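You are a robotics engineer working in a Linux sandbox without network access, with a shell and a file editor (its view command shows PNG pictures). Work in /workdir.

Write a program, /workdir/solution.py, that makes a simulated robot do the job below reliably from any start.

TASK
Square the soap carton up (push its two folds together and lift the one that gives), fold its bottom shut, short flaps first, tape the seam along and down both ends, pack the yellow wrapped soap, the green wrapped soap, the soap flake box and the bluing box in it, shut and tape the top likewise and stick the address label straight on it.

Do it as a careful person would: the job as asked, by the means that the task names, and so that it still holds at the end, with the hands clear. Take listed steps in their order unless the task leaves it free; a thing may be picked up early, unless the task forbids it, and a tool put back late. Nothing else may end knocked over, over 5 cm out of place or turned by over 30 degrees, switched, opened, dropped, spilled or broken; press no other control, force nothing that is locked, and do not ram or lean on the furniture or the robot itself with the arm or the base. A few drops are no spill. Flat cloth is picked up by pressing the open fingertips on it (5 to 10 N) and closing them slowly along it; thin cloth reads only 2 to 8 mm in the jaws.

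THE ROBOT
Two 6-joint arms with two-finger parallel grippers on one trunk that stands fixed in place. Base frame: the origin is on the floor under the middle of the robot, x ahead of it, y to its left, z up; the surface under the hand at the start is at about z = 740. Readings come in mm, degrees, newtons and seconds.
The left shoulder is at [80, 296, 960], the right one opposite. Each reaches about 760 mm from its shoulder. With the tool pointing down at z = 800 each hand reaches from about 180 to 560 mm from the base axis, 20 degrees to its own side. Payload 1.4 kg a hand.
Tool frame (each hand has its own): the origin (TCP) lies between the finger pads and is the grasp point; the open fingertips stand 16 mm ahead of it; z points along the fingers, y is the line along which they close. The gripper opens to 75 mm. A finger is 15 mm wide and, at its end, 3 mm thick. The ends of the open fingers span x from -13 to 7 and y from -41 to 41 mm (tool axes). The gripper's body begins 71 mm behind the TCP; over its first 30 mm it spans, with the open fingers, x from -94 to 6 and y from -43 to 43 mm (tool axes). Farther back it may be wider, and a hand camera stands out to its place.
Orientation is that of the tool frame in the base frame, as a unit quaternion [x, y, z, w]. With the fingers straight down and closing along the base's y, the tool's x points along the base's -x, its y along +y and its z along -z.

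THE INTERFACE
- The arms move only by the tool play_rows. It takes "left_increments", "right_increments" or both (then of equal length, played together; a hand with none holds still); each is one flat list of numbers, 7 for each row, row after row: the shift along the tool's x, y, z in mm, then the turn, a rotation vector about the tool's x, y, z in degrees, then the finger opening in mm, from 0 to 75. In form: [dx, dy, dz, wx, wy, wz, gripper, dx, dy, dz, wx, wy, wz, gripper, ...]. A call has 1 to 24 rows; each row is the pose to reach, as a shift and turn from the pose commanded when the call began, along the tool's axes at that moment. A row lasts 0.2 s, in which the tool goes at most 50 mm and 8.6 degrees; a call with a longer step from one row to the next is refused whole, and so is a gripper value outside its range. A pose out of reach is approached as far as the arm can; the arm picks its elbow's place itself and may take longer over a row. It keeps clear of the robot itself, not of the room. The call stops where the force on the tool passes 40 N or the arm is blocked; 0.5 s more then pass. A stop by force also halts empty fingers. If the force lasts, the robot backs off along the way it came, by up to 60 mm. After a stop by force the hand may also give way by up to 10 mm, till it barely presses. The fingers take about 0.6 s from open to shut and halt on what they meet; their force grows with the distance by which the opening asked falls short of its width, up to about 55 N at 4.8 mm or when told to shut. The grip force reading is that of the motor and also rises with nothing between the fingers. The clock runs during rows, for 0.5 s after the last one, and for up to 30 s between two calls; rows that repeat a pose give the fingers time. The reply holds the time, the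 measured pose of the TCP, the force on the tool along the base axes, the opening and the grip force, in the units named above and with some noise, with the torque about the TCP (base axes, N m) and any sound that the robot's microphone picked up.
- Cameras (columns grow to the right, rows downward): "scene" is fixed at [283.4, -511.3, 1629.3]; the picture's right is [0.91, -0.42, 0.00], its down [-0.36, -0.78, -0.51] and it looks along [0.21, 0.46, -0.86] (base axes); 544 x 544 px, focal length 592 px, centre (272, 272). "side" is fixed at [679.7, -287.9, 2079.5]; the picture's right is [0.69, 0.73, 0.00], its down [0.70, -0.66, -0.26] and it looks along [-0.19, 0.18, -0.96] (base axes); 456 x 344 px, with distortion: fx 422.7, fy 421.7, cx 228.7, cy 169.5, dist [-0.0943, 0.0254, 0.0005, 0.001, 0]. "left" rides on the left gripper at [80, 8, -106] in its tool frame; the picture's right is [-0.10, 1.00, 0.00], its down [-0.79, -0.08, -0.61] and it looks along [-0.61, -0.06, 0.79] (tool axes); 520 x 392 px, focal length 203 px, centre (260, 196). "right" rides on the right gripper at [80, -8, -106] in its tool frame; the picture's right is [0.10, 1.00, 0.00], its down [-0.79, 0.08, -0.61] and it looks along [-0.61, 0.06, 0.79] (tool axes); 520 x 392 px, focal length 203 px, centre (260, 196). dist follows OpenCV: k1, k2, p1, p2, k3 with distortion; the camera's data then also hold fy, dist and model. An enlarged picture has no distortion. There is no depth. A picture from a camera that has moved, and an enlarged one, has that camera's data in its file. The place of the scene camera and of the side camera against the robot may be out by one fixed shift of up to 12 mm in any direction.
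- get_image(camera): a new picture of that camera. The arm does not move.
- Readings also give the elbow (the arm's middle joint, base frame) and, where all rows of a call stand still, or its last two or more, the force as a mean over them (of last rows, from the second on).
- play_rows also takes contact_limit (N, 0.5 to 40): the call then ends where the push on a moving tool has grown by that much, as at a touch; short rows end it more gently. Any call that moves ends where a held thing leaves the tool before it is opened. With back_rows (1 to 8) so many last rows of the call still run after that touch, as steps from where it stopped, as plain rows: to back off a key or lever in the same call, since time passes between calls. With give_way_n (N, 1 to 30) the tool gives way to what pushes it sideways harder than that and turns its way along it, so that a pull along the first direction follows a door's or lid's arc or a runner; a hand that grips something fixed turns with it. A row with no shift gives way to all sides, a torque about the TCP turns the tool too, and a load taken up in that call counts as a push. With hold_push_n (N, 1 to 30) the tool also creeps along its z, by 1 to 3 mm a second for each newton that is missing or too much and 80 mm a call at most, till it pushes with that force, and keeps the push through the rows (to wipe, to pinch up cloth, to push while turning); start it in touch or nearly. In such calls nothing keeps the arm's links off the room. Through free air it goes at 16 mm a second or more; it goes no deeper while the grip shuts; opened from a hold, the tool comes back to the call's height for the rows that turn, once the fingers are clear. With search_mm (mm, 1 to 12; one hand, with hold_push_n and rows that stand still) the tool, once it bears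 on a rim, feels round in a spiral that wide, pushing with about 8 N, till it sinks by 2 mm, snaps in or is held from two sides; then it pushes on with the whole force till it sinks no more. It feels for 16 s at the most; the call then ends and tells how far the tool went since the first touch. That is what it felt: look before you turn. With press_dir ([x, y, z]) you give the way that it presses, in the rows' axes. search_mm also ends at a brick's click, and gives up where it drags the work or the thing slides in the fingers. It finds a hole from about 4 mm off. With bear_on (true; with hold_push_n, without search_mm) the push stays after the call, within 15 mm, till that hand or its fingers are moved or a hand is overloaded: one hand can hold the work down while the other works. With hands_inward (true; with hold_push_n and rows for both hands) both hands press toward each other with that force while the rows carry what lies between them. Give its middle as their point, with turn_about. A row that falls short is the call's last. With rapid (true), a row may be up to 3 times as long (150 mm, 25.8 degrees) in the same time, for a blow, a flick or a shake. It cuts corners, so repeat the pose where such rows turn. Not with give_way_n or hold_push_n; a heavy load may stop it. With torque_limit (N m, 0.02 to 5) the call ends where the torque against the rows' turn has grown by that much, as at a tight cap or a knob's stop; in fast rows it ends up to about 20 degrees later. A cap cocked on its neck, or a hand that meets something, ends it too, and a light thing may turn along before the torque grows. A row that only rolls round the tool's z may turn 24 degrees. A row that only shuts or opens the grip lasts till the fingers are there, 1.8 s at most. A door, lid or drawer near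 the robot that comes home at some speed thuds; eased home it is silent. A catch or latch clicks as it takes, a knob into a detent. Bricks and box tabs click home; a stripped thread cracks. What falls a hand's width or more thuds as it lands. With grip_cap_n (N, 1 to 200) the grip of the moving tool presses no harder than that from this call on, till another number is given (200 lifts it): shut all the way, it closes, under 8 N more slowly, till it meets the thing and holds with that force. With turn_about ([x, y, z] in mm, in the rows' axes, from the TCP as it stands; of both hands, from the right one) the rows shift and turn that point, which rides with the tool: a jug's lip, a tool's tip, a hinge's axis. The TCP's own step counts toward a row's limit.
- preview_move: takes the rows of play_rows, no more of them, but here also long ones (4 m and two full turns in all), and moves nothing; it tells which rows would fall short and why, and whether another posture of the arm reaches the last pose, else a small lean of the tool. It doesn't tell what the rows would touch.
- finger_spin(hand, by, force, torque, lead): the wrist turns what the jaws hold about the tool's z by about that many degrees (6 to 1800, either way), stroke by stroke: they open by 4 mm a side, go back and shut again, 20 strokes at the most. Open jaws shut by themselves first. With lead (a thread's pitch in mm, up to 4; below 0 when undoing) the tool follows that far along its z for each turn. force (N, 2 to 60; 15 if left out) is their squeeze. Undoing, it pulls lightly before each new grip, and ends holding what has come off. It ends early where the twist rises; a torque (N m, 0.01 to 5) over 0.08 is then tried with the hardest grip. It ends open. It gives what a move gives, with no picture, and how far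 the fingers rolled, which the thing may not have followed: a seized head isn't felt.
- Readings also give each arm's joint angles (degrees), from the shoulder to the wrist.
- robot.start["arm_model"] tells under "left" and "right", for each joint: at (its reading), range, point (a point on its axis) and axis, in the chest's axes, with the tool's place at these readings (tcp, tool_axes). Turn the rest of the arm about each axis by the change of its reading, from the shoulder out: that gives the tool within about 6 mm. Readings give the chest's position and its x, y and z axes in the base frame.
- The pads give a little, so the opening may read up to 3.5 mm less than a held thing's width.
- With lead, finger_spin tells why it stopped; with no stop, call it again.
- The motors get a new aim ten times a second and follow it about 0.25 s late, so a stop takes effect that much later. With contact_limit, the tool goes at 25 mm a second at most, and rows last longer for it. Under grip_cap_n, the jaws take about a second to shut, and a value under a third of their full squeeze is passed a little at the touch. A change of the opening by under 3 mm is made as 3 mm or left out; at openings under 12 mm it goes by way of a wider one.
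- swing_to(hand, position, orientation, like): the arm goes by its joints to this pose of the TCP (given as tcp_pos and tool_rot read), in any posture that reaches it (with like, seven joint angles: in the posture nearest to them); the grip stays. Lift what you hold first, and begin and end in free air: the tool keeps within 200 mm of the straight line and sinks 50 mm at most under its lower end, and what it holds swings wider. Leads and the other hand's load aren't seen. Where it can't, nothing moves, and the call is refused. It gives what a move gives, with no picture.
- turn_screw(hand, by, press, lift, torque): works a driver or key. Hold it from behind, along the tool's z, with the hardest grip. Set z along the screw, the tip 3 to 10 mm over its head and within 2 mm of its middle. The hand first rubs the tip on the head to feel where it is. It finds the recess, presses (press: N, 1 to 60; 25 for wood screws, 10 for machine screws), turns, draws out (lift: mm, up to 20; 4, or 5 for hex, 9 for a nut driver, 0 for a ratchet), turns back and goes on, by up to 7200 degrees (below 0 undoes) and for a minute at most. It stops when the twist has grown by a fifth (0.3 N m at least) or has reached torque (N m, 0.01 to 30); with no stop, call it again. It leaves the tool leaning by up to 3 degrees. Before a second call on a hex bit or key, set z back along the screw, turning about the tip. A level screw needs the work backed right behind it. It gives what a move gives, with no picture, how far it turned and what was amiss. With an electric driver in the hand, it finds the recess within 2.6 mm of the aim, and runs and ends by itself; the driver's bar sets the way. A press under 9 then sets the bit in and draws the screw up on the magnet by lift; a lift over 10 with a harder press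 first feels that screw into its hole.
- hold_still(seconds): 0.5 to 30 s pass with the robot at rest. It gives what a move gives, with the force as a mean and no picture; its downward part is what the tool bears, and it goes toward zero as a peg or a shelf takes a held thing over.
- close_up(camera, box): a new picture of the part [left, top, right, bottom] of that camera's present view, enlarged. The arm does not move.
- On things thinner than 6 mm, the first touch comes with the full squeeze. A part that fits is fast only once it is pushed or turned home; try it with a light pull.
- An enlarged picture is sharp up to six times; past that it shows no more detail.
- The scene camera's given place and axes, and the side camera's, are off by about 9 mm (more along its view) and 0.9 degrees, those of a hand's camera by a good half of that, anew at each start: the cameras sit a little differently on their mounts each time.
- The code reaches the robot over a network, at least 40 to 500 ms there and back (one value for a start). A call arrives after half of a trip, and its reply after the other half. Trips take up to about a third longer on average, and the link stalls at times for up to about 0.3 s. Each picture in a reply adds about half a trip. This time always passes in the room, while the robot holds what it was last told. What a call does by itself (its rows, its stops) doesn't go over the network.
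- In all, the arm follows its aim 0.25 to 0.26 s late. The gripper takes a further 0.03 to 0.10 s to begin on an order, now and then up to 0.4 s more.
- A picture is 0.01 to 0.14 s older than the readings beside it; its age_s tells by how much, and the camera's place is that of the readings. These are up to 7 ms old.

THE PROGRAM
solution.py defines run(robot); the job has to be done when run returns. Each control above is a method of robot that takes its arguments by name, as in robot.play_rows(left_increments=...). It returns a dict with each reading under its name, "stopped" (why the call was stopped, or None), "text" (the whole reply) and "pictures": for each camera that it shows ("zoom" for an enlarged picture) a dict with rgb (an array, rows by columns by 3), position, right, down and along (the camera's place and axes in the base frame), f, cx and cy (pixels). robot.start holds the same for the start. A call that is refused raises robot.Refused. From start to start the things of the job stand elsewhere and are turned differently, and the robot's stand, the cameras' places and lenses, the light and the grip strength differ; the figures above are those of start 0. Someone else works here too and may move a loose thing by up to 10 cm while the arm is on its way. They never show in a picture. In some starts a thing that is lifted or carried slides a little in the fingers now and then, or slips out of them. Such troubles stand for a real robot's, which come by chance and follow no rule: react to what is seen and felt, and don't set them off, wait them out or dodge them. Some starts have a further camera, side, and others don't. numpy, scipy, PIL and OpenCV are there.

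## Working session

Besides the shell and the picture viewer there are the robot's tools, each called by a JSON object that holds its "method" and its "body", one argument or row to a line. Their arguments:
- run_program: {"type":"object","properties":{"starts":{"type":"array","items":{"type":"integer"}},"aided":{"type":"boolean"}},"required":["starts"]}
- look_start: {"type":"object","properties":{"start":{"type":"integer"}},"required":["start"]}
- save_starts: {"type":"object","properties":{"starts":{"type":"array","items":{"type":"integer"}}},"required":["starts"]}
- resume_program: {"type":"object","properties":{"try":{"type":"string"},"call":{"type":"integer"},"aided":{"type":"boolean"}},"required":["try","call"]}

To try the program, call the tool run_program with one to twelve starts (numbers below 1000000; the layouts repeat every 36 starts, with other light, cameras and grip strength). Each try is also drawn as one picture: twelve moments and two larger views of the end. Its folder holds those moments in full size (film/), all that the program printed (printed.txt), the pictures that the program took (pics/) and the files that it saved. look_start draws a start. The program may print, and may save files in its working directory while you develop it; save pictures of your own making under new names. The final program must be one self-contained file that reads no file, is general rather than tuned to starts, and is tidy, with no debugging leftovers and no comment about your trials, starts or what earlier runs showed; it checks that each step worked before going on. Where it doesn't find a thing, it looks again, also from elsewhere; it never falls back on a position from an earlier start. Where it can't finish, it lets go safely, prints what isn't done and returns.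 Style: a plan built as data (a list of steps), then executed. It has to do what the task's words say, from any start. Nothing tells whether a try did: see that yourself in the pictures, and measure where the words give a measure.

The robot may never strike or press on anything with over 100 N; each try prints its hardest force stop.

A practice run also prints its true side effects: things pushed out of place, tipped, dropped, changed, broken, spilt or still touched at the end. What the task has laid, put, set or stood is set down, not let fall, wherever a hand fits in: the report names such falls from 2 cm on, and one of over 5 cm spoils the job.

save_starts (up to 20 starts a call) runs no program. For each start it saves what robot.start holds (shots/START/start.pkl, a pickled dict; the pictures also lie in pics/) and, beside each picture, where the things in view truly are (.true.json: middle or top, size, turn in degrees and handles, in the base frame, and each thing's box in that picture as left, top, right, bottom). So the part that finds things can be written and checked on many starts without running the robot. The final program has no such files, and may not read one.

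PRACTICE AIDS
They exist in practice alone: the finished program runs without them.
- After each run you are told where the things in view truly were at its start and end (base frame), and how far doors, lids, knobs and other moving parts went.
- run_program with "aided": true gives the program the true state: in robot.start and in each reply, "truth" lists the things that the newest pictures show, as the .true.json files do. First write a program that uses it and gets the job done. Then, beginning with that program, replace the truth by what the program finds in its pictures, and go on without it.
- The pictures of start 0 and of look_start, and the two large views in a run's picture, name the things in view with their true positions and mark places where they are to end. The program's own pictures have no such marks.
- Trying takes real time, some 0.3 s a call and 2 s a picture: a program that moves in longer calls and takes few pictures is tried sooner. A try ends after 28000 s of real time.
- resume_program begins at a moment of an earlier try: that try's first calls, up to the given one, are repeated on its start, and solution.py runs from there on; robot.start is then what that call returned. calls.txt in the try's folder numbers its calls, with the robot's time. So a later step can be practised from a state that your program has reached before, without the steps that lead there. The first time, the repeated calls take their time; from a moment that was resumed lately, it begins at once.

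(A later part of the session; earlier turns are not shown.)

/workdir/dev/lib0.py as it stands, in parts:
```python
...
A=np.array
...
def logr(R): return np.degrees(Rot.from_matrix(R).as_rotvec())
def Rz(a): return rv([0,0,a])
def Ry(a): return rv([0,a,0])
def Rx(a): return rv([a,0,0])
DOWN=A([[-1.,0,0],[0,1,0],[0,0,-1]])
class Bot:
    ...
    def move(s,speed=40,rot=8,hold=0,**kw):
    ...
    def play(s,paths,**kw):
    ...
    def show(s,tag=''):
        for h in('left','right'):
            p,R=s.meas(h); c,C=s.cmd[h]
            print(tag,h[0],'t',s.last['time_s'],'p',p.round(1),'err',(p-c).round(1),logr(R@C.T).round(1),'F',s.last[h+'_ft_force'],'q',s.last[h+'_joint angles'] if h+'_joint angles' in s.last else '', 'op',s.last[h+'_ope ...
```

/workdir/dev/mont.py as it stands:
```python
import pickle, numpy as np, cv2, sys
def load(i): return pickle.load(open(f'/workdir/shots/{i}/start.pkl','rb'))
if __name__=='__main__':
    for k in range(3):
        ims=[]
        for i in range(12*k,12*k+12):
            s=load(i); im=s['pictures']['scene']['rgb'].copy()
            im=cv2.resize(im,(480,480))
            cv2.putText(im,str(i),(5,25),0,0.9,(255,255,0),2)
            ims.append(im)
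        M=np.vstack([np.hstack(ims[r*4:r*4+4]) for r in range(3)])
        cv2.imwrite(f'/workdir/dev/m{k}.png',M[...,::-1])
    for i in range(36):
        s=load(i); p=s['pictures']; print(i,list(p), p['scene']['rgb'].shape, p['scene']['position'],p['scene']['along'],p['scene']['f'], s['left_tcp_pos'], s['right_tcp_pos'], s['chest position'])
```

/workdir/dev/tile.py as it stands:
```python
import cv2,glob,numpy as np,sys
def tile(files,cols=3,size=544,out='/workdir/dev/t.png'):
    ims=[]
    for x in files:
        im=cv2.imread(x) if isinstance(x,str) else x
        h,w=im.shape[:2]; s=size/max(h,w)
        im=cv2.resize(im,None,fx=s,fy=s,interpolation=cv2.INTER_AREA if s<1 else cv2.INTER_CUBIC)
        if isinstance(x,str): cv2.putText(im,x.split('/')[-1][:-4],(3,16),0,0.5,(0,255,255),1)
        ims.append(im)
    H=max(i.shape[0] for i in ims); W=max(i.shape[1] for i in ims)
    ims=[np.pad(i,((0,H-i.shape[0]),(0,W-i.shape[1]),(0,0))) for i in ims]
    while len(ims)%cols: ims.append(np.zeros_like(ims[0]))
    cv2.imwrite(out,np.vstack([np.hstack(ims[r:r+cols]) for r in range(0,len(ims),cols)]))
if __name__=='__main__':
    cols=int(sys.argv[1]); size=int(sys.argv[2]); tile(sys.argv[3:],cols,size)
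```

{"method": "run_program", "body": {
  "starts": [0]
}}

```text
start 0: the program ran to its end; ended at 24 s after 11 calls; force stops 0; side effects: none; picture: runs/005_start0/film.png
truly, at the start (base frame, mm): soap carton middle [400.0, -65.0, 742.0], turned -90.0 degrees; wrapped soap middle [345.0, 318.0, 759.0], turned -5.0 degrees; soap carton inside top [355.0, -65.0, 828.0], turned -90.0 degrees; wrapped soap middle [252.0, 228.0, 759.0], turned -19.0 degrees; soap flake box middle [425.0, 140.0, 759.0], turned 0.0 degrees; bluing box middle [449.0, 272.0, 756.0], turned -96.0 degrees; address label middle [545.0, 195.0, 815.0], turned -90.0 degrees; soap carton left bottom flap middle [310.0, -30.0, 749.0], turned to 0.0 degrees (shut 90.0, open 0.0); soap carton front bottom flap middle [306.0, -65.0, 742.0], turned to 0.0 degrees (shut 90.0, open 0.0); soap carton left wall middle [400.0, -30.0, 749.0], turned to 2.0 degrees (shut 90.0, open 0.0); soap carton left top flap middle [490.0, -30.0, 749.0], turned to 0.0 degrees (shut 90.0, open 0.0); soap carton back bottom flap middle [306.0, -235.0, 752.0], turned to 0.0 degrees (shut 90.0, open 0.0); soap carton front top flap middle [494.0, -65.0, 742.0], turned to 0.0 degrees (shut 90.0, open 0.0); soap carton back wall middle [400.0, -235.0, 752.0], turned to 178.0 degrees (shut 90.0, open 0.0); soap carton right bottom flap middle [310.0, -270.0, 745.0], turned to -0.0 degrees (shut 90.0, open 0.0); label feeder middle [571.0, 195.0, 777.0], turned -90.0 degrees
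truly, at the end (base frame, mm): soap carton middle [400.0, -65.0, 742.0], turned -90.0 degrees; wrapped soap middle [345.0, 318.0, 759.0], turned -5.0 degrees; soap carton inside top [355.0, -65.0, 828.0], turned -90.0 degrees; wrapped soap middle [252.0, 228.0, 759.0], turned -19.0 degrees; soap flake box middle [425.0, 140.0, 759.0], turned 0.0 degrees; bluing box middle [449.0, 272.0, 756.0], turned -96.0 degrees; address label middle [545.0, 195.0, 815.0], turned -90.0 degrees; soap carton back bottom flap middle [306.0, -235.0, 752.0], turned to 0.0 degrees (shut 90.0, open 0.0); soap carton back wall middle [400.0, -235.0, 752.0], turned to 178.0 degrees (shut 90.0, open 0.0); soap carton right bottom flap middle [310.0, -270.0, 745.0], turned to -0.0 degrees (shut 90.0, open 0.0); soap carton right wall middle [400.0, -270.0, 745.0], turned to 2.0 degrees (shut 90.0, open 0.0); soap carton front bottom flap middle [306.0, -65.0, 742.0], turned to 0.0 degrees (shut 90.0, open 0.0); soap carton left bottom flap middle [310.0, -30.0, 749.0], turned to 0.0 degrees (shut 90.0, open 0.0); soap carton back top flap middle [494.0, -235.0, 752.0], turned to 0.0 degrees (shut 90.0, open 0.0); soap carton left wall middle [400.0, -30.0, 749.0], turned to 2.0 degrees (shut 90.0, open 0.0); soap carton front top flap middle [494.0, -65.0, 742.0], turned to 0.0 degrees (shut 90.0, open 0.0)
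truly, parts that move: soap carton left bottom flap turns from 90 (shut) to 0 (open) degrees: 0 at the start, 0 to 0 on the way, 0 at the end; soap carton front bottom flap turns from 90 (shut) to 0 (open) degrees: 0 at the start, 0 to 0 on the way, 0 at the end; soap carton left wall turns from 90 (shut) to 0 (open) degrees: 2 at the start, 2 to 2 on the way, 2 at the end; soap carton left top flap turns from 90 (shut) to 0 (open) degrees: 0 at the start, 0 to 0 on the way, 0 at the end; soap carton back bottom flap turns from 90 (shut) to 0 (open) degrees: 0 at the start, 0 to 0 on the way, 0 at the end; soap carton front top flap turns from 90 (shut) to 0 (open) degrees: 0 at the start, 0 to 0 on the way, 0 at the end; soap carton back wall turns from 90 (shut) to 0 (open) degrees: 178 at the start, 178 to 178 on the way, 178 at the end; soap carton right bottom flap turns from 90 (shut) to 0 (open) degrees: -0 at the start, -0 to -0 on the way, -0 at the end
t 13.9 p [331.1 201.2 902.4] err [1.1 1.2 2.4] [-0.2 -0.3 -0.2] F [0.5, 0.0, 1.2] q [17.5, 14.7, 0.0, 105.8, 59.1, 90.0, 17.2] op 75.1
 r t 13.9 p [ 327.8 -201.1  899.1] err [-2.2 -1.1 -0.9] [-0.3  0.5 -0.5] F [2.6, 1.1, 0.4] q [17.6, 15.1, 0.0, 106.2, 59.3, 90.1, 18.1] op 75.1
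 l t 15.6 p [331.  201.2 902.3] err [1.  1.2 2.3] [-0.2 -0.3 -0.2] F [0.3, 0.6, 0.5] q [17.5, 14.7, 0.0, 105.8, 59.1, 90.0, 17.2] op 75.1
 r t 15.6 p [ 446.4 -198.3  903.5] err [-3.6  1.7  3.5] [ 0.  -0.6 -0.3] F [-8.2, -2.6, -2.0] q [13.3, 39.5, 0.0, 68.6, 71.2, 90.1, 13.7] op 75.1
1.4477324485778809
 l t 16.9 p [330.9 201.2 902.3] err [0.9 1.2 2.3] [-0.2 -0.3 -0.2] F [-0.4, 0.5, 1.1] q [17.5, 14.7, 0.0, 105.8, 59.1, 90.0, 17.2] op 75.1
 r t 16.9 p [ 449.7 -198.2  855.7] err [-0.3  1.8  5.7] [ 0.1 -0.9 -0.2] F [1.3, 0.1, 2.0] q [13.2, 42.1, 0.0, 75.3, 61.8, 90.2, 13.5] op 75.1
1.1571879386901855
 l t 18.3 p [330.9 201.1 902.2] err [0.9 1.1 2.2] [-0.2 -0.3 -0.3] F [0.5, 0.7, 1.4] q [17.5, 14.7, 0.0, 105.8, 59.1, 90.0, 17.2] op 75.1
 r t 18.3 p [ 331.9 -201.9  847.5] err [ 1.9 -1.9 -2.5] [-0.2  0.3  0.2] F [4.5, 1.2, -0.6] q [17.3, 20.0, 0.0, 112.3, 48.0, 90.1, 17.1] op 75.1
1.3388481140136719
 l t 19.8 p [330.8 201.1 902.2] err [0.8 1.1 2.2] [-0.1 -0.3 -0.3] F [0.3, 0.6, 1.1] q [17.5, 14.7, 0.0, 105.8, 59.1, 90.0, 17.2] op 75.1
 r t 19.8 p [ 330.4 -299.8  848.5] err [ 0.4  0.2 -1.5] [-0.3  0.5 -0.3] F [2.2, 0.9, 0.1] q [0.1, 16.9, 0.0, 116.3, 47.2, 90.3, 0.6] op 75.1
1.28989839553833
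 l t 21.9 p [330.7 201.2 902.1] err [0.7 1.2 2.1] [-0.1 -0.3 -0.2] F [-0.2, 0.1, 1.5] q [17.5, 14.7, 0.0, 105.8, 59.1, 90.0, 17.2] op 75.1
 r t 21.9 p [ 327.1 -101.5  949.7] err [-2.9 -1.5 -0.3] [ 0.3 -0.3  0.2] F [-5.1, -3.9, -2.2] q [32.5, 21.3, 0.0, 86.1, 72.2, 89.9, 32.3] op 75.1
1.894209384918213
 l t 23.3 p [330.7 201.  902. ] err [0.7 1.  2. ] [-0.1 -0.3 -0.3] F [-1.0, 0.6, 1.8] q [17.5, 14.7, 0.0, 105.8, 59.1, 90.0, 17.2] op 75.1
 r t 23.3 p [ 329.7 -198.1  898.7] err [-0.3  1.9 -1.3] [-0.2  0.3 -0.5] F [2.6, 0.7, 1.8] q [18.0, 15.6, 0.0, 105.6, 59.3, 90.1, 18.4] op 75.1
1.1628832817077637
{'stopped': None, 'text': 'right hand would fall short: row 1 (row 1: joint 4 at its end (1 is at the shoulder); short by 225.0 mm and 0.0 degrees; no clear posture reaches the last pose from here)', 'right hand would fall short': 'row 1 (row 1: joint 4 at its end (1 is at the shoulder); short by 225.0 mm and 0.0 degrees; no clear posture reaches the last pose from here)', 'pictures': {}}
['Refused', 'start']
```

```bash
cd /workdir; cat runs/005*/printed.txt | cut -c1-700; ls runs/005*/pics
```

```text
1.9005622863769531 dict_keys(['stopped', 'text', 'time_s', 'left_tcp_pos', 'left_tool_rot', 'left_ft_force', 'left_moment', 'left_opening', 'left_gripper_force', 'left_joint angles', 'left_elbow', 'right_tcp_pos', 'right_tool_rot', 'right_ft_force', 'right_moment', 'right_opening', 'right_gripper_force', 'right_joint angles', 'right_elbow', "left joints allow a turn about the tool's z of", "right joints allow a turn about the tool's z of", 'chest position', 'chest axes', 'pictures']) time_s: 2.0
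left_tcp_pos: [331.6, 201.1, 902.7]
left_tool_rot: [0.002, 1.0, -0.002, 0.004]
left_ft_force: [1.1, 0.1, 2.8]
left_moment: [0.01, 0.06, -0.06]
left_opening: 75.1
left_gripper_force: 0.1
left_joint angles: [17.4, 14.7, 0.0, 105.6, 59.1, 90.0, 17.2]
left_elbow: [143.1, 274.2, 1215.0]
right_tcp_pos: [328.2, -200.7, 899.1]
right_tool_rot: [0.004, 1.0, -0.002, -0.004]
right_ft_force: [0.4, 0.0, 0.5]
right_moment: [-0.05, 0.02, -0.09]
right_opening: 75.1
right_gripper_force: 0.1
right_joint angles: [17.6, 15.2, 0.0, 106.1, 59.3, 90.1, 18.1]
right_elbow: [144.9, -273.0, 1215.1]
left joints allow a turn about the tool's z of: [140.0, -100.0]
right joints allow a turn about the tool's z of: [100.0, -140.0]
chest position: [-0.1, -0.1, 960.1]
chest axes: [[1.0, 0.0, 0.0], [0.0, 1.0, 0.0], [0.0, 0.0, 1.0]] dict_keys([])
 l t 2.0 p [331.6 201.1 902.7] err [1.6 1.1 2.7] [-0.2 -0.5 -0.2] F [1.1, 0.1, 2.8] q [17.4, 14.7, 0.0, 105.6, 59.1, 90.0, 17.2] op 75.1
 r t 2.0 p [ 328.2 -200.7  899.1] err [-1.8 -0.7 -0.9] [-0.2  0.5 -0.5] F [0.4, 0.0, 0.5] q [17.6, 15.2, 0.0, 106.1, 59.3, 90.1, 18.1] op 75.1
1.2147536277770996 dict_keys(['stopped', 'text', 'taken', 'pictures']) taken
0.8319311141967773 dict_keys(['stopped', 'text', 'taken', 'pictures']) taken {'position': array([ 250.8,  209.8, 1008.1]), 'right': array([ 0.1005,  0.9949, -0.0027]), 'down': array([ 0.7814, -0.0772,  0.6193]), 'along': array([ 0.616 , -0.0643, -0.7851]), 'f': 203.3, 'cx': 260.0, 'cy': 196.0, 'age_s': 0.043}
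5.447068214416504 dict_keys(['stopped', 'text', 'time_s', 'left_tcp_pos', 'left_tool_rot', 'left_ft_force', 'left_mean force', 'left_moment', 'left_opening', 'left_gripper_force', 'left_joint angles', 'left_elbow', 'right_tcp_pos', 'right_tool_rot', 'right_ft_force', 'right_mean force', 'right_moment', 'right_opening', 'right_gripper_force', 'right_joint angles', 'right_elbow', 'chest position', 'chest axes', 'pictures']) time_s: 13.9
left_tcp_pos: [331.1, 201.2, 902.4]
left_tool_rot: [0.002, 1.0, -0.002, 0.003]
left_ft_force: [0.5, 0.0, 1.2]
left_mean force: [0.16, 0.58, 1.27]
left_moment: [0.06, 0.05, -0.07]
left_opening: 75.1
left_gripper_force: 0.0
left_joint angles: [17.5, 14.7, 0.0, 105.8, 59.1, 90.0, 17.2]
left_elbow: [143.1, 274.2, 1215.0]
right_tcp_pos: [327.8, -201.1, 899.1]
right_tool_rot: [0.004, 1.0, -0.003, -0.004]
right_ft_force: [2.6, 1.1, 0.4]
right_mean force: [2.61, 1.14, 0.09]
right_moment: [-0.01, 0.05, -0.04]
right_opening: 75.1
right_gripper_force: 0.0
right_joint angles: [17.6, 15.1, 0.0, 106.2, 59.3, 90.1, 18.1]
right_elbow: [144.9, -273.0, 1215.1]
chest position: [-0.1, -0.1, 960.1]
chest axes: [[1.0, 0.0, 0.0], [0.0, 1.0, 0.0], [0.0, 0.0, 1.0]]
 l t 13.9 p [331.1 201.2 902.4] err [1.1 1.2 2.4] [-0.2 -0.3 -0.2] F [0.5, 0.0, 1.2] q [17.5, 14.7, 0.0, 105.8, 59.1, 90.0, 17.2] op 75.1
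 r t 13.9 p [ 327.8 -201.1  899.1] err [-2.2 -1.1 -0.9] [-0.3  0.5 -0.5] F [2.6, 1.1, 0.4] q [17.6, 15.1, 0.0, 106.2, 59.3, 90.1, 18.1] op 75.1
 l t 15.6 p [331.  201.2 902.3] err [1.  1.2 2.3] [-0.2 -0.3 -0.2] F [0.3, 0.6, 0.5] q [17.5, 14.7, 0.0, 105.8, 59.1, 90.0, 17.2] op 75.1
 r t 15.6 p [ 446.4 -198.3  903.5] err [-3.6  1.7  3.5] [ 0.  -0.6 -0.3] F [-8.2, -2.6, -2.0] q [13.3, 39.5, 0.0, 68.6, 71.2, 90.1, 13.7] op 75.1
1.4477324485778809
 l t 16.9 p [330.9 201.2 902.3] err [0.9 1.2 2.3] [-0.2 -0.3 -0.2] F [-0.4, 0.5, 1.1] q [17.5, 14.7, 0.0, 105.8, 59.1, 90.0, 17.2] op 75.1
 r t 16.9 p [ 449.7 -198.2  855.7] err [-0.3  1.8  5.7] [ 0.1 -0.9 -0.2] F [1.3, 0.1, 2.0] q [13.2, 42.1, 0.0, 75.3, 61.8, 90.2, 13.5] op 75.1
1.1571879386901855
 l t 18.3 p [330.9 201.1 902.2] err [0.9 1.1 2.2] [-0.2 -0.3 -0.3] F [0.5, 0.7, 1.4] q [17.5, 14.7, 0.0, 105.8, 59.1, 90.0, 17.2] op 75.1
 r t 18.3 p [ 331.9 -201.9  847.5] err [ 1.9 -1.9 -2.5] [-0.2  0.3  0.2] F [4.5, 1.2, -0.6] q [17.3, 20.0, 0.0, 112.3, 48.0, 90.1, 17.1] op 75.1
1.3388481140136719
 l t 19.8 p [330.8 201.1 902.2] err [0.8 1.1 2.2] [-0.1 -0.3 -0.3] F [0.3, 0.6, 1.1] q [17.5, 14.7, 0.0, 105.8, 59.1, 90.0, 17.2] op 75.1
 r t 19.8 p [ 330.4 -299.8  848.5] err [ 0.4  0.2 -1.5] [-0.3  0.5 -0.3] F [2.2, 0.9, 0.1] q [0.1, 16.9, 0.0, 116.3, 47.2, 90.3, 0.6] op 75.1
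1.28989839553833
 l t 21.9 p [330.7 201.2 902.1] err [0.7 1.2 2.1] [-0.1 -0.3 -0.2] F [-0.2, 0.1, 1.5] q [17.5, 14.7, 0.0, 105.8, 59.1, 90.0, 17.2] op 75.1
 r t 21.9 p [ 327.1 -101.5  949.7] err [-2.9 -1.5 -0.3] [ 0.3 -0.3  0.2] F [-5.1, -3.9, -2.2] q [32.5, 21.3, 0.0, 86.1, 72.2, 89.9, 32.3] op 75.1
1.894209384918213
 l t 23.3 p [330.7 201.  902. ] err [0.7 1.  2. ] [-0.1 -0.3 -0.3] F [-1.0, 0.6, 1.8] q [17.5, 14.7, 0.0, 105.8, 59.1, 90.0, 17.2] op 75.1
 r t 23.3 p [ 329.7 -198.1  898.7] err [-0.3  1.9 -1.3] [-0.2  0.3 -0.5] F [2.6, 0.7, 1.8] q [18.0, 15.6, 0.0, 105.6, 59.3, 90.1, 18.4] op 75.1
1.1628832817077637
{'stopped': None, 'text': 'right hand would fall short: row 1 (row 1: joint 4 at its end (1 is at the shoulder); short by 225.0 mm and 0.0 degrees; no clear posture reaches the last pose from here)', 'right hand would fall short': 'row 1 (row 1: joint 4 at its end (1 is at the shoulder); short by 225.0 mm and 0.0 degrees; no clear posture reaches the last pose from here)', 'pictures': {}}
['Refused', 'start']
000_left.json
000_left.png
000_right.json
000_right.png
000_scene.json
000_scene.png
000_side.json
000_side.png
002_scene.json
002_scene.png
003_left.json
003_left.png
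```

```bash
cd /workdir; cat >> dev/lib0.py <<'E'
LOG=open('log.txt','w')
_print=print
def print(*a): _print(*a,file=LOG,flush=True)
SH=[]
def shot(b,cam,box=None,tag=''):
    r=b.r.get_image(camera=cam) if box is None else b.r.close_up(camera=cam,box=[int(x) for x in box])
    p=r['pictures'][cam if box is None else 'zoom']
    SH.append(dict(cam=cam,tag=tag,pic=p,read={k:v for k,v in b.last.items() if k not in('pictures','text')},truth=r.get('truth')))
    pickle.dump(SH,open('shots.pkl','wb'))
    return p
def proj(p,X):
    d=A(X,float)-p['position']; z=d@p['along']
    return np.stack([p['cx']+p['f']*(d@p['right'])/z,p['cy']+p['f']*(d@p['down'])/z],-1)
def zoom_at(b,cam,X,size,tag=''):
    p=b.r.start['pictures'][cam]; u=proj(p,X); r=size/2*p['f']/((A(X)-p['position'])@p['along'])
    h,w=p['rgb'].shape[:2]; u=np.clip(u,r,[w-r,h-r])
    return shot(b,cam,[u[0]-r,u[1]-r,u[0]+r,u[1]+r],tag)
E
cat > dev/e2.py <<'E'
def run(robot):
    b=Bot(robot)
    b.move(left=([330,250,950],DOWN),right=([330,-250,950],DOWN))
    P=A([380,-30,880.])
    for R,g in [(DOWN,75),(DOWN,0),(Rz(90)@DOWN,0),(Rz(-45)@DOWN,75),(Rz(45)@Ry(-80)@DOWN,75),(Rz(45)@Ry(-80)@DOWN@Rz(90),75),(Rz(45)@Ry(-80)@DOWN@Rz(90),0),(Rz(45)@Ry(-80)@DOWN@Rz(-90),40)]:
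        if R[2,2]>-.5: P=A([480,50,900.])
        b.move(right=(P,R,g),hold=3); b.show()
        zoom_at(b,'scene',P-R[:,2]*80,330)
        shot(b,'right')
E
cat dev/lib0.py dev/e2.py > solution.py
```

```text
(no output)
```

{"method": "run_program", "body": {
  "starts": [21]
}}

```text
start 21: the program ran to its end; ended at 46 s after 26 calls; force stops 0; side effects: none; picture: runs/006_start21/film.png
truly, at the start (base frame, mm): soap carton middle [541.0, -117.0, 742.0], turned -95.0 degrees; wrapped soap middle [436.0, 177.0, 759.0], turned 4.0 degrees; soap carton inside top [497.0, -113.0, 828.0], turned -95.0 degrees; wrapped soap middle [481.0, 76.0, 759.0], turned -93.0 degrees; soap flake box middle [362.0, 27.0, 759.0], turned 85.0 degrees; bluing box middle [293.0, 190.0, 756.0], turned -65.0 degrees; address label middle [577.0, 165.0, 815.0], turned -98.0 degrees; soap carton front bottom flap middle [448.0, -108.0, 742.0], turned to 0.0 degrees (shut 90.0, open 0.0); soap carton left bottom flap middle [455.0, -74.0, 749.0], turned to 0.0 degrees (shut 90.0, open 0.0); soap carton back bottom flap middle [433.0, -278.0, 752.0], turned to 0.0 degrees (shut 90.0, open 0.0); label feeder middle [603.0, 162.0, 777.0], turned -98.0 degrees; soap carton left wall middle [544.0, -82.0, 749.0], turned to 2.0 degrees (shut 90.0, open 0.0); soap carton back wall middle [526.0, -286.0, 752.0], turned to 178.0 degrees (shut 90.0, open 0.0); soap carton left top flap middle [634.0, -89.0, 749.0], turned to 0.0 degrees (shut 90.0, open 0.0); soap carton front top flap middle [635.0, -125.0, 742.0], turned to 0.0 degrees (shut 90.0, open 0.0); soap carton back top flap middle [620.0, -294.0, 752.0], turned to 0.0 degrees (shut 90.0, open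 0.0)
truly, at the end (base frame, mm): soap carton middle [541.0, -117.0, 742.0], turned -95.0 degrees; wrapped soap middle [436.0, 177.0, 759.0], turned 4.0 degrees; soap carton inside top [497.0, -113.0, 828.0], turned -95.0 degrees; wrapped soap middle [481.0, 76.0, 759.0], turned -93.0 degrees; soap flake box middle [362.0, 27.0, 759.0], turned 85.0 degrees; bluing box middle [293.0, 190.0, 756.0], turned -65.0 degrees; address label middle [577.0, 165.0, 815.0], turned -98.0 degrees; soap carton left bottom flap middle [455.0, -74.0, 749.0], turned to 0.0 degrees (shut 90.0, open 0.0); soap carton left wall middle [544.0, -82.0, 749.0], turned to 2.0 degrees (shut 90.0, open 0.0); label feeder middle [603.0, 162.0, 777.0], turned -98.0 degrees; soap carton front bottom flap middle [448.0, -108.0, 742.0], turned to 0.0 degrees (shut 90.0, open 0.0); soap carton left top flap middle [634.0, -89.0, 749.0], turned to 0.0 degrees (shut 90.0, open 0.0); soap carton front top flap middle [635.0, -125.0, 742.0], turned to 0.0 degrees (shut 90.0, open 0.0); soap carton back bottom flap middle [433.0, -278.0, 752.0], turned to 0.0 degrees (shut 90.0, open 0.0); soap carton back wall middle [526.0, -286.0, 752.0], turned to 178.0 degrees (shut 90.0, open 0.0); carton leaflet middle [784.0, -175.0, 873.0], turned -96.0 degrees
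truly, parts that move: soap carton front bottom flap turns from 90 (shut) to 0 (open) degrees: 0 at the start, 0 to 0 on the way, 0 at the end; soap carton left bottom flap turns from 90 (shut) to 0 (open) degrees: 0 at the start, 0 to 0 on the way, 0 at the end; soap carton back bottom flap turns from 90 (shut) to 0 (open) degrees: 0 at the start, 0 to 0 on the way, 0 at the end; soap carton left wall turns from 90 (shut) to 0 (open) degrees: 2 at the start, 2 to 2 on the way, 2 at the end; soap carton back wall turns from 90 (shut) to 0 (open) degrees: 178 at the start, 178 to 178 on the way, 178 at the end; soap carton left top flap turns from 90 (shut) to 0 (open) degrees: 0 at the start, 0 to 0 on the way, 0 at the end; soap carton front top flap turns from 90 (shut) to 0 (open) degrees: 0 at the start, 0 to 0 on the way, 0 at the end; soap carton back top flap turns from 90 (shut) to 0 (open) degrees: 0 at the start, 0 to 0 on the way, 0 at the end
```

```bash
cd /workdir; ls runs/006*; grep ' r t\|STOP' runs/006*/log.txt; python3 dev/tile.py 4 480 runs/006*/pics/*zoom.png
```

```text
calls.txt
film
film.png
log.txt
pics
printed.txt
shots.pkl
solution.py
 r t 4.5 p [379.3 -30.2 880.8] err [-0.7 -0.2  0.8] [ 1.1 -0.3  0.3] F [-3.5, -4.0, -0.5] q [36.3, 42.5, 0.0, 68.8, 67.7, 89.3, 36.0] op 75.0
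 r t 8.2 p [380.  -30.4 880.3] err [ 0.  -0.4  0.3] [ 0.6 -0.1  0.2] F [-2.6, -1.9, -0.6] q [36.4, 43.3, 0.0, 67.6, 68.7, 89.6, 36.2] op 0.0
 r t 13.8 p [380.  -30.9 873.9] err [ 0.  -0.9 -6.1] [-0.6  1.1 -0.6] F [1.9, 1.6, -1.0] q [44.2, 43.9, 0.0, 68.2, 69.0, 89.7, -45.1] op 0.0
 r t 20.3 p [376.6 -29.  874.9] err [-3.4  1.  -5.1] [-0.8  1.2  0.7] F [3.5, 2.5, -0.2] q [34.6, 37.8, 0.0, 78.2, 65.3, 89.9, 78.9] op 75.0
 r t 26.2 p [479.9  51.6 906.2] err [-0.1  1.6  6.2] [ 0.4 -0.1 -0.5] F [0.1, -0.5, 1.6] q [38.0, 31.7, 0.0, 122.8, -54.8, 83.5, -0.8] op 75.0
 r t 31.7 p [478.9  52.2 904.4] err [-1.1  2.2  4.4] [-0.3 -0.3 -0. ] F [-1.2, -0.9, 1.9] q [31.6, 39.8, 0.0, 122.8, -62.3, 76.8, 87.1] op 75.0
 r t 35.6 p [479.5  51.7 904.4] err [-0.5  1.7  4.4] [-0.  -0.4 -0. ] F [-0.4, 0.0, 1.4] q [31.5, 40.1, 0.0, 122.8, -63.0, 76.8, 87.4] op 0.0
 r t 44.2 p [481.5  50.3 906.3] err [1.5 0.3 6.3] [0.7 0.1 0. ] F [0.3, 0.0, 1.3] q [44.0, 38.7, 0.0, 125.6, -64.9, 88.9, -89.6] op 39.9
```

View /workdir/dev/t.png

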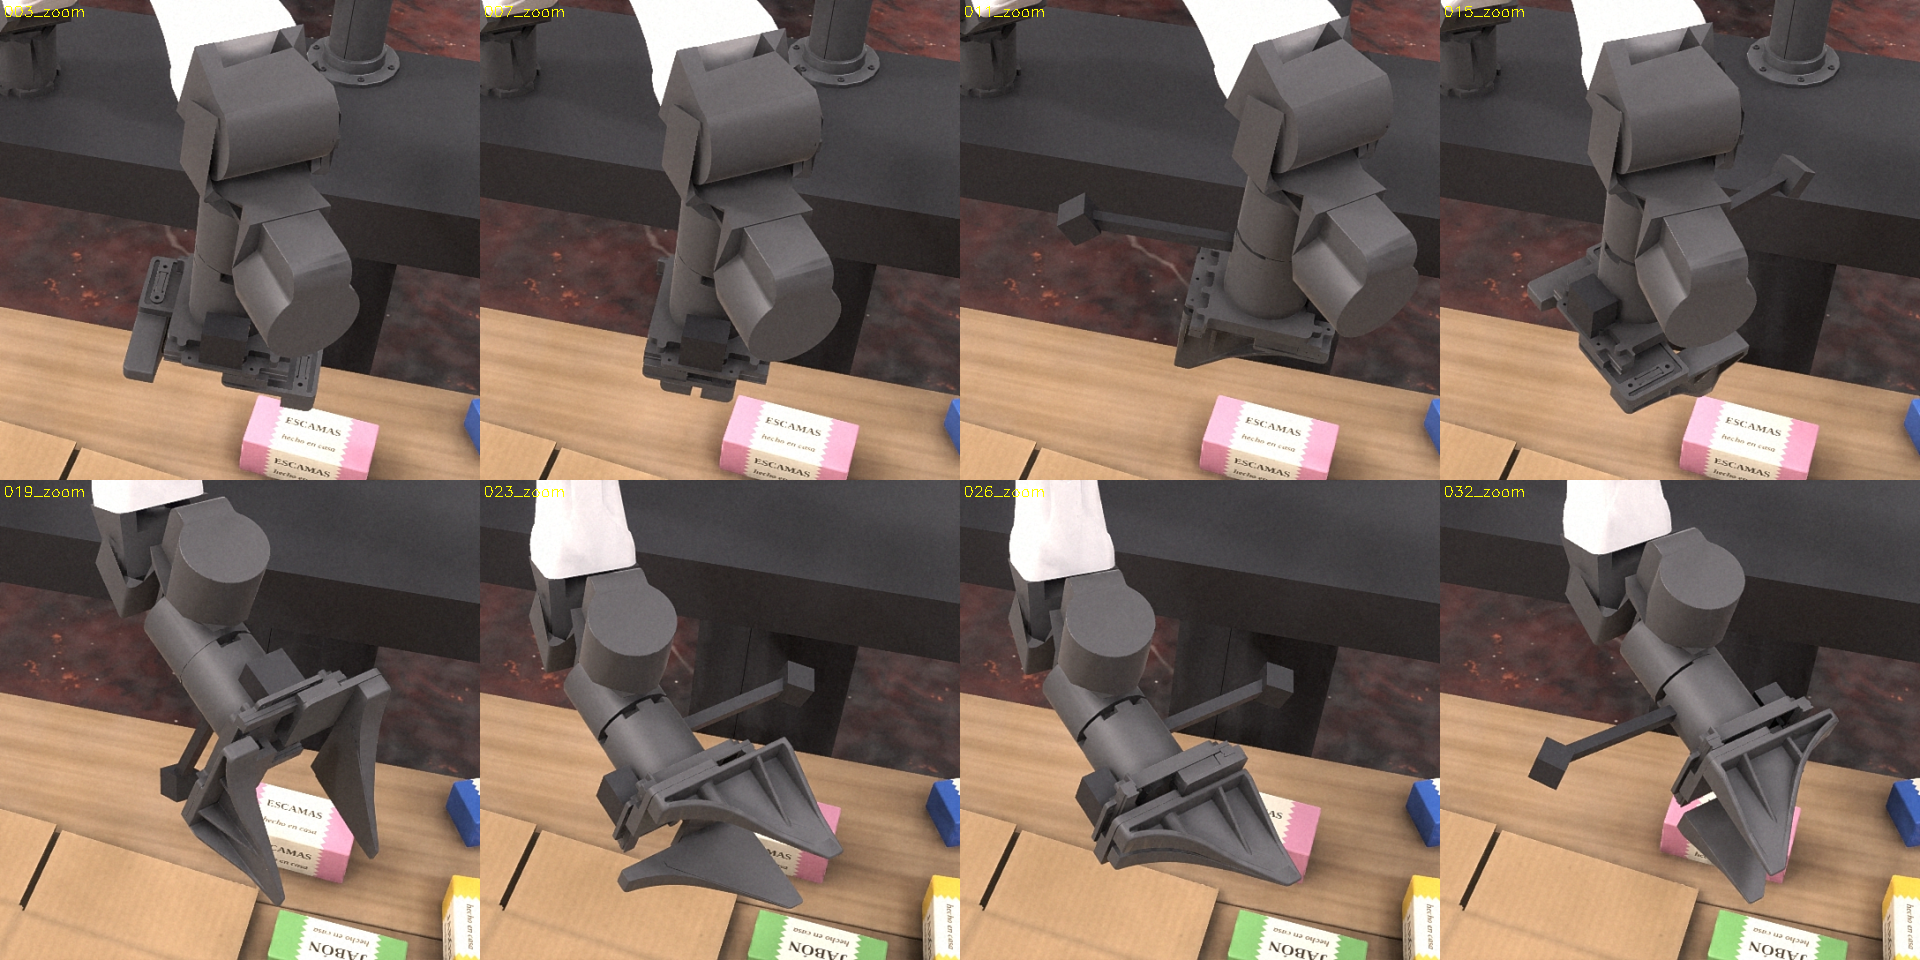

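```bash
cd /workdir; python3 dev/tile.py 4 480 $(ls runs/006*/pics/*right.png | tail -8)
```

```text
(no output)
```

View /workdir/dev/t.png

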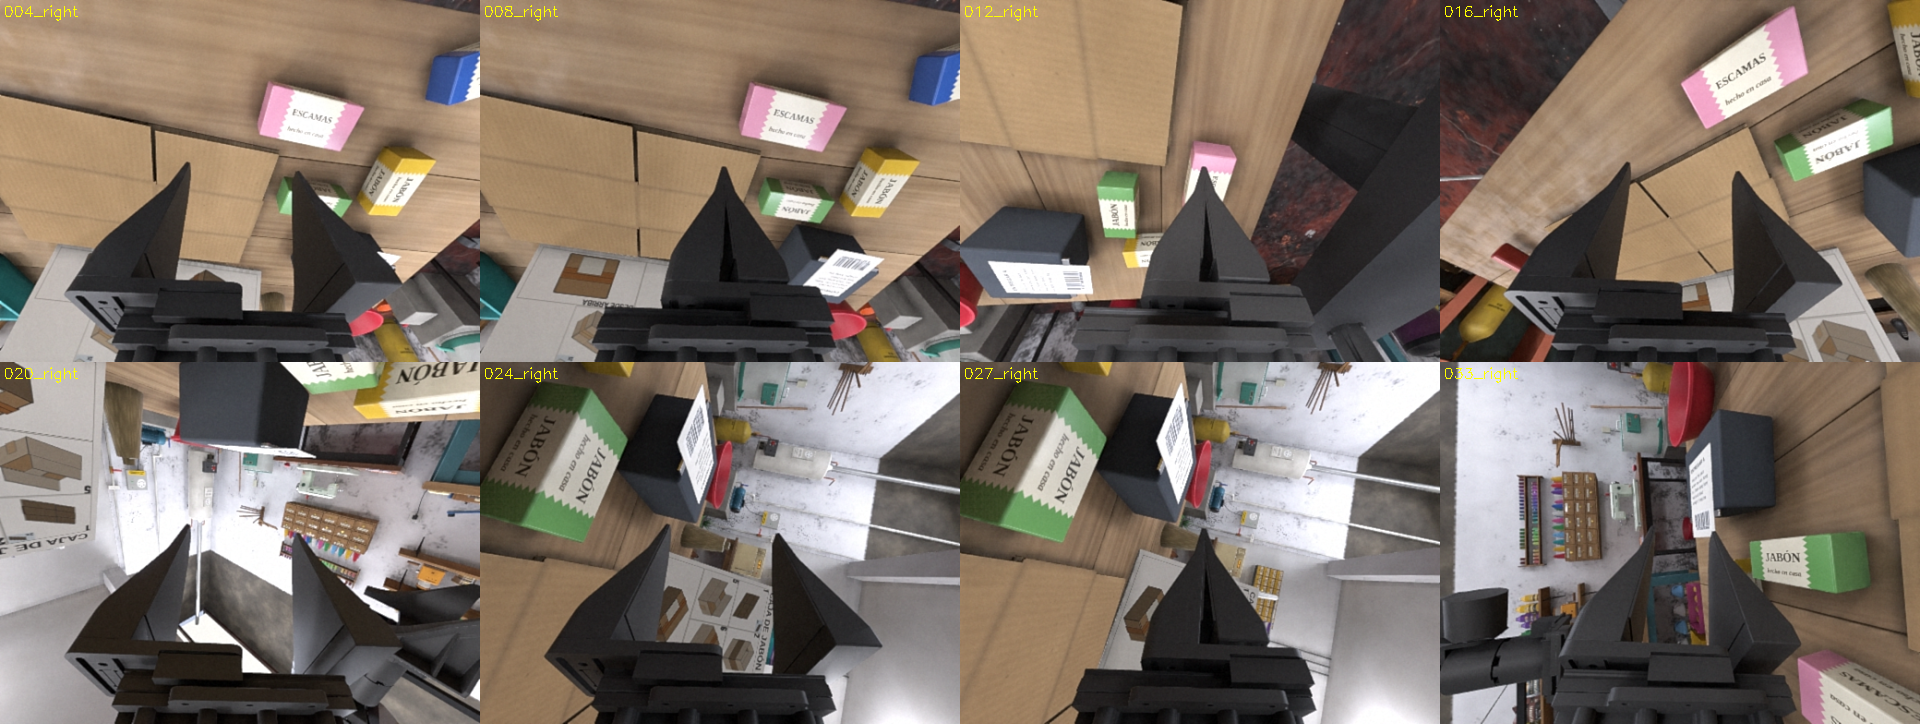

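```bash
cd /workdir; cat > dev/kin.py <<'E'
SIGN={'left':-1,'right':1}
LIM=A([[-148,173],[-88,118],[2,175],[-88,88],[2,178],[-118,118.]])
def fk(h,q):
    s=SIGN[h]; B=Rz(s*q[0]); S=q[1]+q[2]+q[3]
    W=A([60,-300*s,960.])+B@(A([20,0,0])+Ry(q[1])@[0,0,264]+Ry(q[1]+q[2])@[-60,0,245]+Ry(S)@[0,0,73.9])
    R=B@Ry(S)@Rx(s*(q[4]-90))@Rz(s*q[5])
    return W+R@[44,0,166.4],R
def ik(h,p,R):
    s=SIGN[h]; W=A(p,float)-R@[44,0,166.4]-[60,-300*s,960]
    y=np.degrees(np.arctan2(W[1],W[0])); M=Rz(-y)@R; z=M[:,2]
    q5=np.degrees(np.arcsin(np.clip(-z[1],-1,1))); S=np.degrees(np.arctan2(z[0],z[2]))
    if S<-45: S+=360
    N=(Ry(S)@Rx(q5)).T@M; q6=np.degrees(np.arctan2(N[1,0],N[0,0]))
    r=np.hypot(W[0],W[1])-20-73.9*np.sin(np.radians(S)); zz=W[2]-73.9*np.cos(np.radians(S))
    d=np.hypot(r,zz); L2=np.hypot(60,245); c=(d*d-264**2-L2**2)/(2*264*L2)
    if abs(c)>1: return None
    e=np.arccos(c); q2=np.degrees(np.arctan2(r,zz)-np.arctan2(L2*np.sin(e),264+L2*np.cos(e))); q3=np.degrees(e)+13.76
    return A([s*y,q2,q3,S-q2-q3,90+s*q5,s*q6])
def margin(h,p,R):
    q=ik(h,p,R)
    return -99 if q is None else min((q-LIM[:,0]).min(),(LIM[:,1]-q).min(),q[2]-30)
def q6(r,h): return A(r[h+'_joint angles'])[[0,1,3,4,5,6]]
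E
cat > dev/e3.py <<'E'
def jmove(b,h,q,g=75):
    q0=ik(h,*b.cmd[h]); n=2
    while True:
        P=[fk(h,q0+(q-q0)*i/n) for i in range(n+1)]
        if all(np.linalg.norm(a[0]-c[0])<48 and np.linalg.norm(logr(a[1].T@c[1]))<8.3 for a,c in zip(P,P[1:])): break
        n+=1
    return b.play({h:[(p,R,g) for p,R in P[1:]+[P[-1]]*2]})
def run(robot):
    b=Bot(robot); rng=np.random.default_rng(1)
    park={h:ik(h,[250,-SIGN[h]*480,960],Rz(-SIGN[h]*40)@DOWN) for h in SIGN}
    for h in SIGN: jmove(b,h,park[h])
    shot(b,'scene'); shot(b,'side')
    for h in SIGN:
        s=SIGN[h]; Q=[]
        while len(Q)<22:
            p=A([rng.uniform(280,520),-s*rng.uniform(-40,380),rng.uniform(900,1040)])
            R=Rz(rng.uniform(-30,30)+s*20)@Ry(rng.uniform(-50,25))@Rx(rng.uniform(-45,45))@DOWN@Rz(rng.uniform(-100,100))
            if margin(h,p,R)>4 and (R@[-.61,0,.79])[2]<-.55: Q.append(ik(h,p,R))
        cur=park[h]
        while Q:
            i=np.argmin([np.abs(q-cur).max() for q in Q]); cur=Q.pop(i)
            jmove(b,h,cur); b.show(); shot(b,h)
        jmove(b,h,park[h])
E
cat dev/lib0.py dev/kin.py dev/e3.py > solution.py; cd dev; cat lib0.py kin.py > k.py; python3 -c "
from k import *
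import mont,builtins
for i in range(0,36,6):
    s=mont.load(i)
    for h in SIGN:
        p,R=fk(h,q6(s,h)); builtins.print((p-s[h+'_tcp_pos']).round(1), logr(R.T@Rot.from_quat(s[h+'_tool_rot']).as_matrix()).round(2), (ik(h,p,R)-q6(s,h)).round(2))
"
```

```text
[ 0.  -0.1 -0.2] [-0.  0.  0.] [ 0. -0. -0.  0.  0.  0.]
[ 0.2 -0.   0.2] [ 0.04  0.05 -0.16] [-0.  0. -0.  0.  0.  0.]
[-0.1 -0.1 -0.1] [ 0.04  0.01 -0.03] [ 0.  0. -0.  0.  0.  0.]
[-0.4  0.  -0.1] [-0.07 -0.1  -0.01] [ 0. -0. -0.  0.  0.  0.]
[ 0.  -0.3  0.1] [-0.01  0.01 -0.13] [ 0. -0. -0.  0.  0.  0.]
[ 0.1 -0.1 -0.4] [-0.01  0.01 -0.1 ] [-0.  0. -0.  0.  0. -0.]
[ 0.3 -0.1 -0.3] [ 0.02 -0.02  0.04] [-0.  0. -0.  0.  0.  0.]
[-0.  -0.1 -0.2] [ 0.01 -0.1   0.  ] [ 0.  0. -0.  0.  0. -0.]
[-0.1 -0.2  0.2] [-0.05 -0.09 -0.06] [ 0.  0. -0.  0.  0.  0.]
[-0.3 -0.3 -0.1] [-0.    0.01 -0.15] [-0. -0. -0.  0.  0.  0.]
[-0.3  0.   0. ] [-0.01 -0.08 -0.05] [ 0. -0. -0.  0.  0. -0.]
[-0.3 -0.1 -0.2] [-0.03 -0.12 -0.01] [-0.  0. -0.  0.  0. -0.]
```

{"method": "run_program", "body": {
  "starts": [0,21]
}}

```text
start 0: the program ran to its end; ended at 151 s after 94 calls; force stops 0; side effects: none; picture: runs/007_start0/film.png
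truly, at the start (base frame, mm): soap carton middle [400.0, -65.0, 742.0], turned -90.0 degrees; wrapped soap middle [345.0, 318.0, 759.0], turned -5.0 degrees; soap carton inside top [355.0, -65.0, 828.0], turned -90.0 degrees; wrapped soap middle [252.0, 228.0, 759.0], turned -19.0 degrees; soap flake box middle [425.0, 140.0, 759.0], turned 0.0 degrees; bluing box middle [449.0, 272.0, 756.0], turned -96.0 degrees; address label middle [545.0, 195.0, 815.0], turned -90.0 degrees; soap carton left bottom flap middle [310.0, -30.0, 749.0], turned to 0.0 degrees (shut 90.0, open 0.0); soap carton front bottom flap middle [306.0, -65.0, 742.0], turned to 0.0 degrees (shut 90.0, open 0.0); soap carton left wall middle [400.0, -30.0, 749.0], turned to 2.0 degrees (shut 90.0, open 0.0); soap carton left top flap middle [490.0, -30.0, 749.0], turned to 0.0 degrees (shut 90.0, open 0.0); soap carton back bottom flap middle [306.0, -235.0, 752.0], turned to 0.0 degrees (shut 90.0, open 0.0); soap carton front top flap middle [494.0, -65.0, 742.0], turned to 0.0 degrees (shut 90.0, open 0.0); soap carton back wall middle [400.0, -235.0, 752.0], turned to 178.0 degrees (shut 90.0, open 0.0); soap carton right bottom flap middle [310.0, -270.0, 745.0], turned to -0.0 degrees (shut 90.0, open 0.0); label feeder middle [571.0, 195.0, 777.0], turned -90.0 degrees
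truly, at the end (base frame, mm): soap carton middle [400.0, -65.0, 742.0], turned -90.0 degrees; wrapped soap middle [345.0, 318.0, 759.0], turned -5.0 degrees; soap carton inside top [355.0, -65.0, 828.0], turned -90.0 degrees; wrapped soap middle [252.0, 228.0, 759.0], turned -19.0 degrees; soap flake box middle [425.0, 140.0, 759.0], turned 0.0 degrees; bluing box middle [449.0, 272.0, 756.0], turned -96.0 degrees; address label middle [545.0, 195.0, 815.0], turned -90.0 degrees; red tape gun middle [409.0, -486.0, 769.0], turned 10.0 degrees; soap carton right bottom flap middle [310.0, -270.0, 745.0], turned to -0.0 degrees (shut 90.0, open 0.0); soap carton back bottom flap middle [306.0, -235.0, 752.0], turned to 0.0 degrees (shut 90.0, open 0.0); soap carton right wall middle [400.0, -270.0, 745.0], turned to 2.0 degrees (shut 90.0, open 0.0); soap carton back wall middle [400.0, -235.0, 752.0], turned to 178.0 degrees (shut 90.0, open 0.0); soap carton back top flap middle [494.0, -235.0, 752.0], turned to 0.0 degrees (shut 90.0, open 0.0)
truly, parts that move: soap carton left bottom flap turns from 90 (shut) to 0 (open) degrees: 0 at the start, 0 to 0 on the way, 0 at the end; soap carton front bottom flap turns from 90 (shut) to 0 (open) degrees: 0 at the start, 0 to 0 on the way, 0 at the end; soap carton left wall turns from 90 (shut) to 0 (open) degrees: 2 at the start, 2 to 2 on the way, 2 at the end; soap carton left top flap turns from 90 (shut) to 0 (open) degrees: 0 at the start, 0 to 0 on the way, 0 at the end; soap carton back bottom flap turns from 90 (shut) to 0 (open) degrees: 0 at the start, 0 to 0 on the way, 0 at the end; soap carton front top flap turns from 90 (shut) to 0 (open) degrees: 0 at the start, 0 to 0 on the way, 0 at the end;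 soap carton back wall turns from 90 (shut) to 0 (open) degrees: 178 at the start, 178 to 178 on the way, 178 at the end; soap carton right bottom flap turns from 90 (shut) to 0 (open) degrees: -0 at the start, -0 to -0 on the way, -0 at the end

start 21: the program ran to its end; ended at 165 s after 94 calls; force stops 0; side effects: none; picture: runs/007_start21/film.png
truly, at the start (base frame, mm): soap carton middle [541.0, -117.0, 742.0], turned -95.0 degrees; wrapped soap middle [436.0, 177.0, 759.0], turned 4.0 degrees; soap carton inside top [497.0, -113.0, 828.0], turned -95.0 degrees; wrapped soap middle [481.0, 76.0, 759.0], turned -93.0 degrees; soap flake box middle [362.0, 27.0, 759.0], turned 85.0 degrees; bluing box middle [293.0, 190.0, 756.0], turned -65.0 degrees; address label middle [577.0, 165.0, 815.0], turned -98.0 degrees; soap carton front bottom flap middle [448.0, -108.0, 742.0], turned to 0.0 degrees (shut 90.0, open 0.0); soap carton left bottom flap middle [455.0, -74.0, 749.0], turned to 0.0 degrees (shut 90.0, open 0.0); soap carton back bottom flap middle [433.0, -278.0, 752.0], turned to 0.0 degrees (shut 90.0, open 0.0); label feeder middle [603.0, 162.0, 777.0], turned -98.0 degrees; soap carton left wall middle [544.0, -82.0, 749.0], turned to 2.0 degrees (shut 90.0, open 0.0); soap carton back wall middle [526.0, -286.0, 752.0], turned to 178.0 degrees (shut 90.0, open 0.0); soap carton left top flap middle [634.0, -89.0, 749.0], turned to 0.0 degrees (shut 90.0, open 0.0); soap carton front top flap middle [635.0, -125.0, 742.0], turned to 0.0 degrees (shut 90.0, open 0.0); soap carton back top flap middle [620.0, -294.0, 752.0], turned to 0.0 degrees (shut 90.0, open 0.0)
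truly, at the end (base frame, mm): soap carton middle [541.0, -117.0, 742.0], turned -95.0 degrees; wrapped soap middle [436.0, 177.0, 759.0], turned 4.0 degrees; soap carton inside top [497.0, -113.0, 828.0], turned -95.0 degrees; wrapped soap middle [481.0, 76.0, 759.0], turned -93.0 degrees; soap flake box middle [362.0, 27.0, 759.0], turned 85.0 degrees; bluing box middle [293.0, 190.0, 756.0], turned -65.0 degrees; address label middle [577.0, 165.0, 815.0], turned -98.0 degrees; soap carton right bottom flap middle [434.0, -313.0, 745.0], turned to -0.0 degrees (shut 90.0, open 0.0); soap carton back bottom flap middle [433.0, -278.0, 752.0], turned to 0.0 degrees (shut 90.0, open 0.0); red tape gun middle [511.0, -511.0, 769.0], turned -3.0 degrees; soap carton back wall middle [526.0, -286.0, 752.0], turned to 178.0 degrees (shut 90.0, open 0.0)
truly, parts that move: soap carton front bottom flap turns from 90 (shut) to 0 (open) degrees: 0 at the start, 0 to 0 on the way, 0 at the end; soap carton left bottom flap turns from 90 (shut) to 0 (open) degrees: 0 at the start, 0 to 0 on the way, 0 at the end; soap carton back bottom flap turns from 90 (shut) to 0 (open) degrees: 0 at the start, 0 to 0 on the way, 0 at the end; soap carton left wall turns from 90 (shut) to 0 (open) degrees: 2 at the start, 2 to 2 on the way, 2 at the end; soap carton back wall turns from 90 (shut) to 0 (open) degrees: 178 at the start, 178 to 178 on the way, 178 at the end; soap carton left top flap turns from 90 (shut) to 0 (open) degrees: 0 at the start, 0 to 0 on the way, 0 at the end; soap carton front top flap turns from 90 (shut) to 0 (open) degrees: 0 at the start, 0 to 0 on the way, 0 at the end; soap carton back top flap turns from 90 (shut) to 0 (open) degrees: 0 at the start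, 0 to 0 on the way, 0 at the end
```

```bash
cd /workdir; ls runs
```

```text
003_start6
004_start3
005_start0
006_start21
007_start0
007_start21
```

```bash
cd /workdir/dev; cat > o1.py <<'E'
from k import *
import builtins; print=builtins.print
from tile import tile
S=pickle.load(open('../runs/007_start0/shots.pkl','rb'))
def ortho(p,z=745,res=1.0,x0=150,x1=850,y0=-650,y1=500):
    X,Y=np.meshgrid(np.arange(x1,x0,-res),np.arange(y1,y0,-res),indexing='ij')
    P=np.stack([X,Y,np.full_like(X,z)],-1); u=proj(p,P).astype(np.float32)-.5
    u[(P-p['position'])@p['along']<10]=-9
    return cv2.remap(p['rgb'],u[...,0],u[...,1],cv2.INTER_CUBIC)
ims=[ortho(S[i]['pic'])[...,::-1].copy() for i in (0,2,5,9,25,30)]
med=np.median([s['pic']['rgb'] for s in S if s['cam']=='left'],0).astype(np.uint8)
tile(ims,2,900)
cv2.imwrite('t2.png',np.hstack([np.max([s['pic']['rgb'] for s in S if s['cam']==h],0) for h in SIGN]))
E
python3 o1.py
```

```text
(no output)
```

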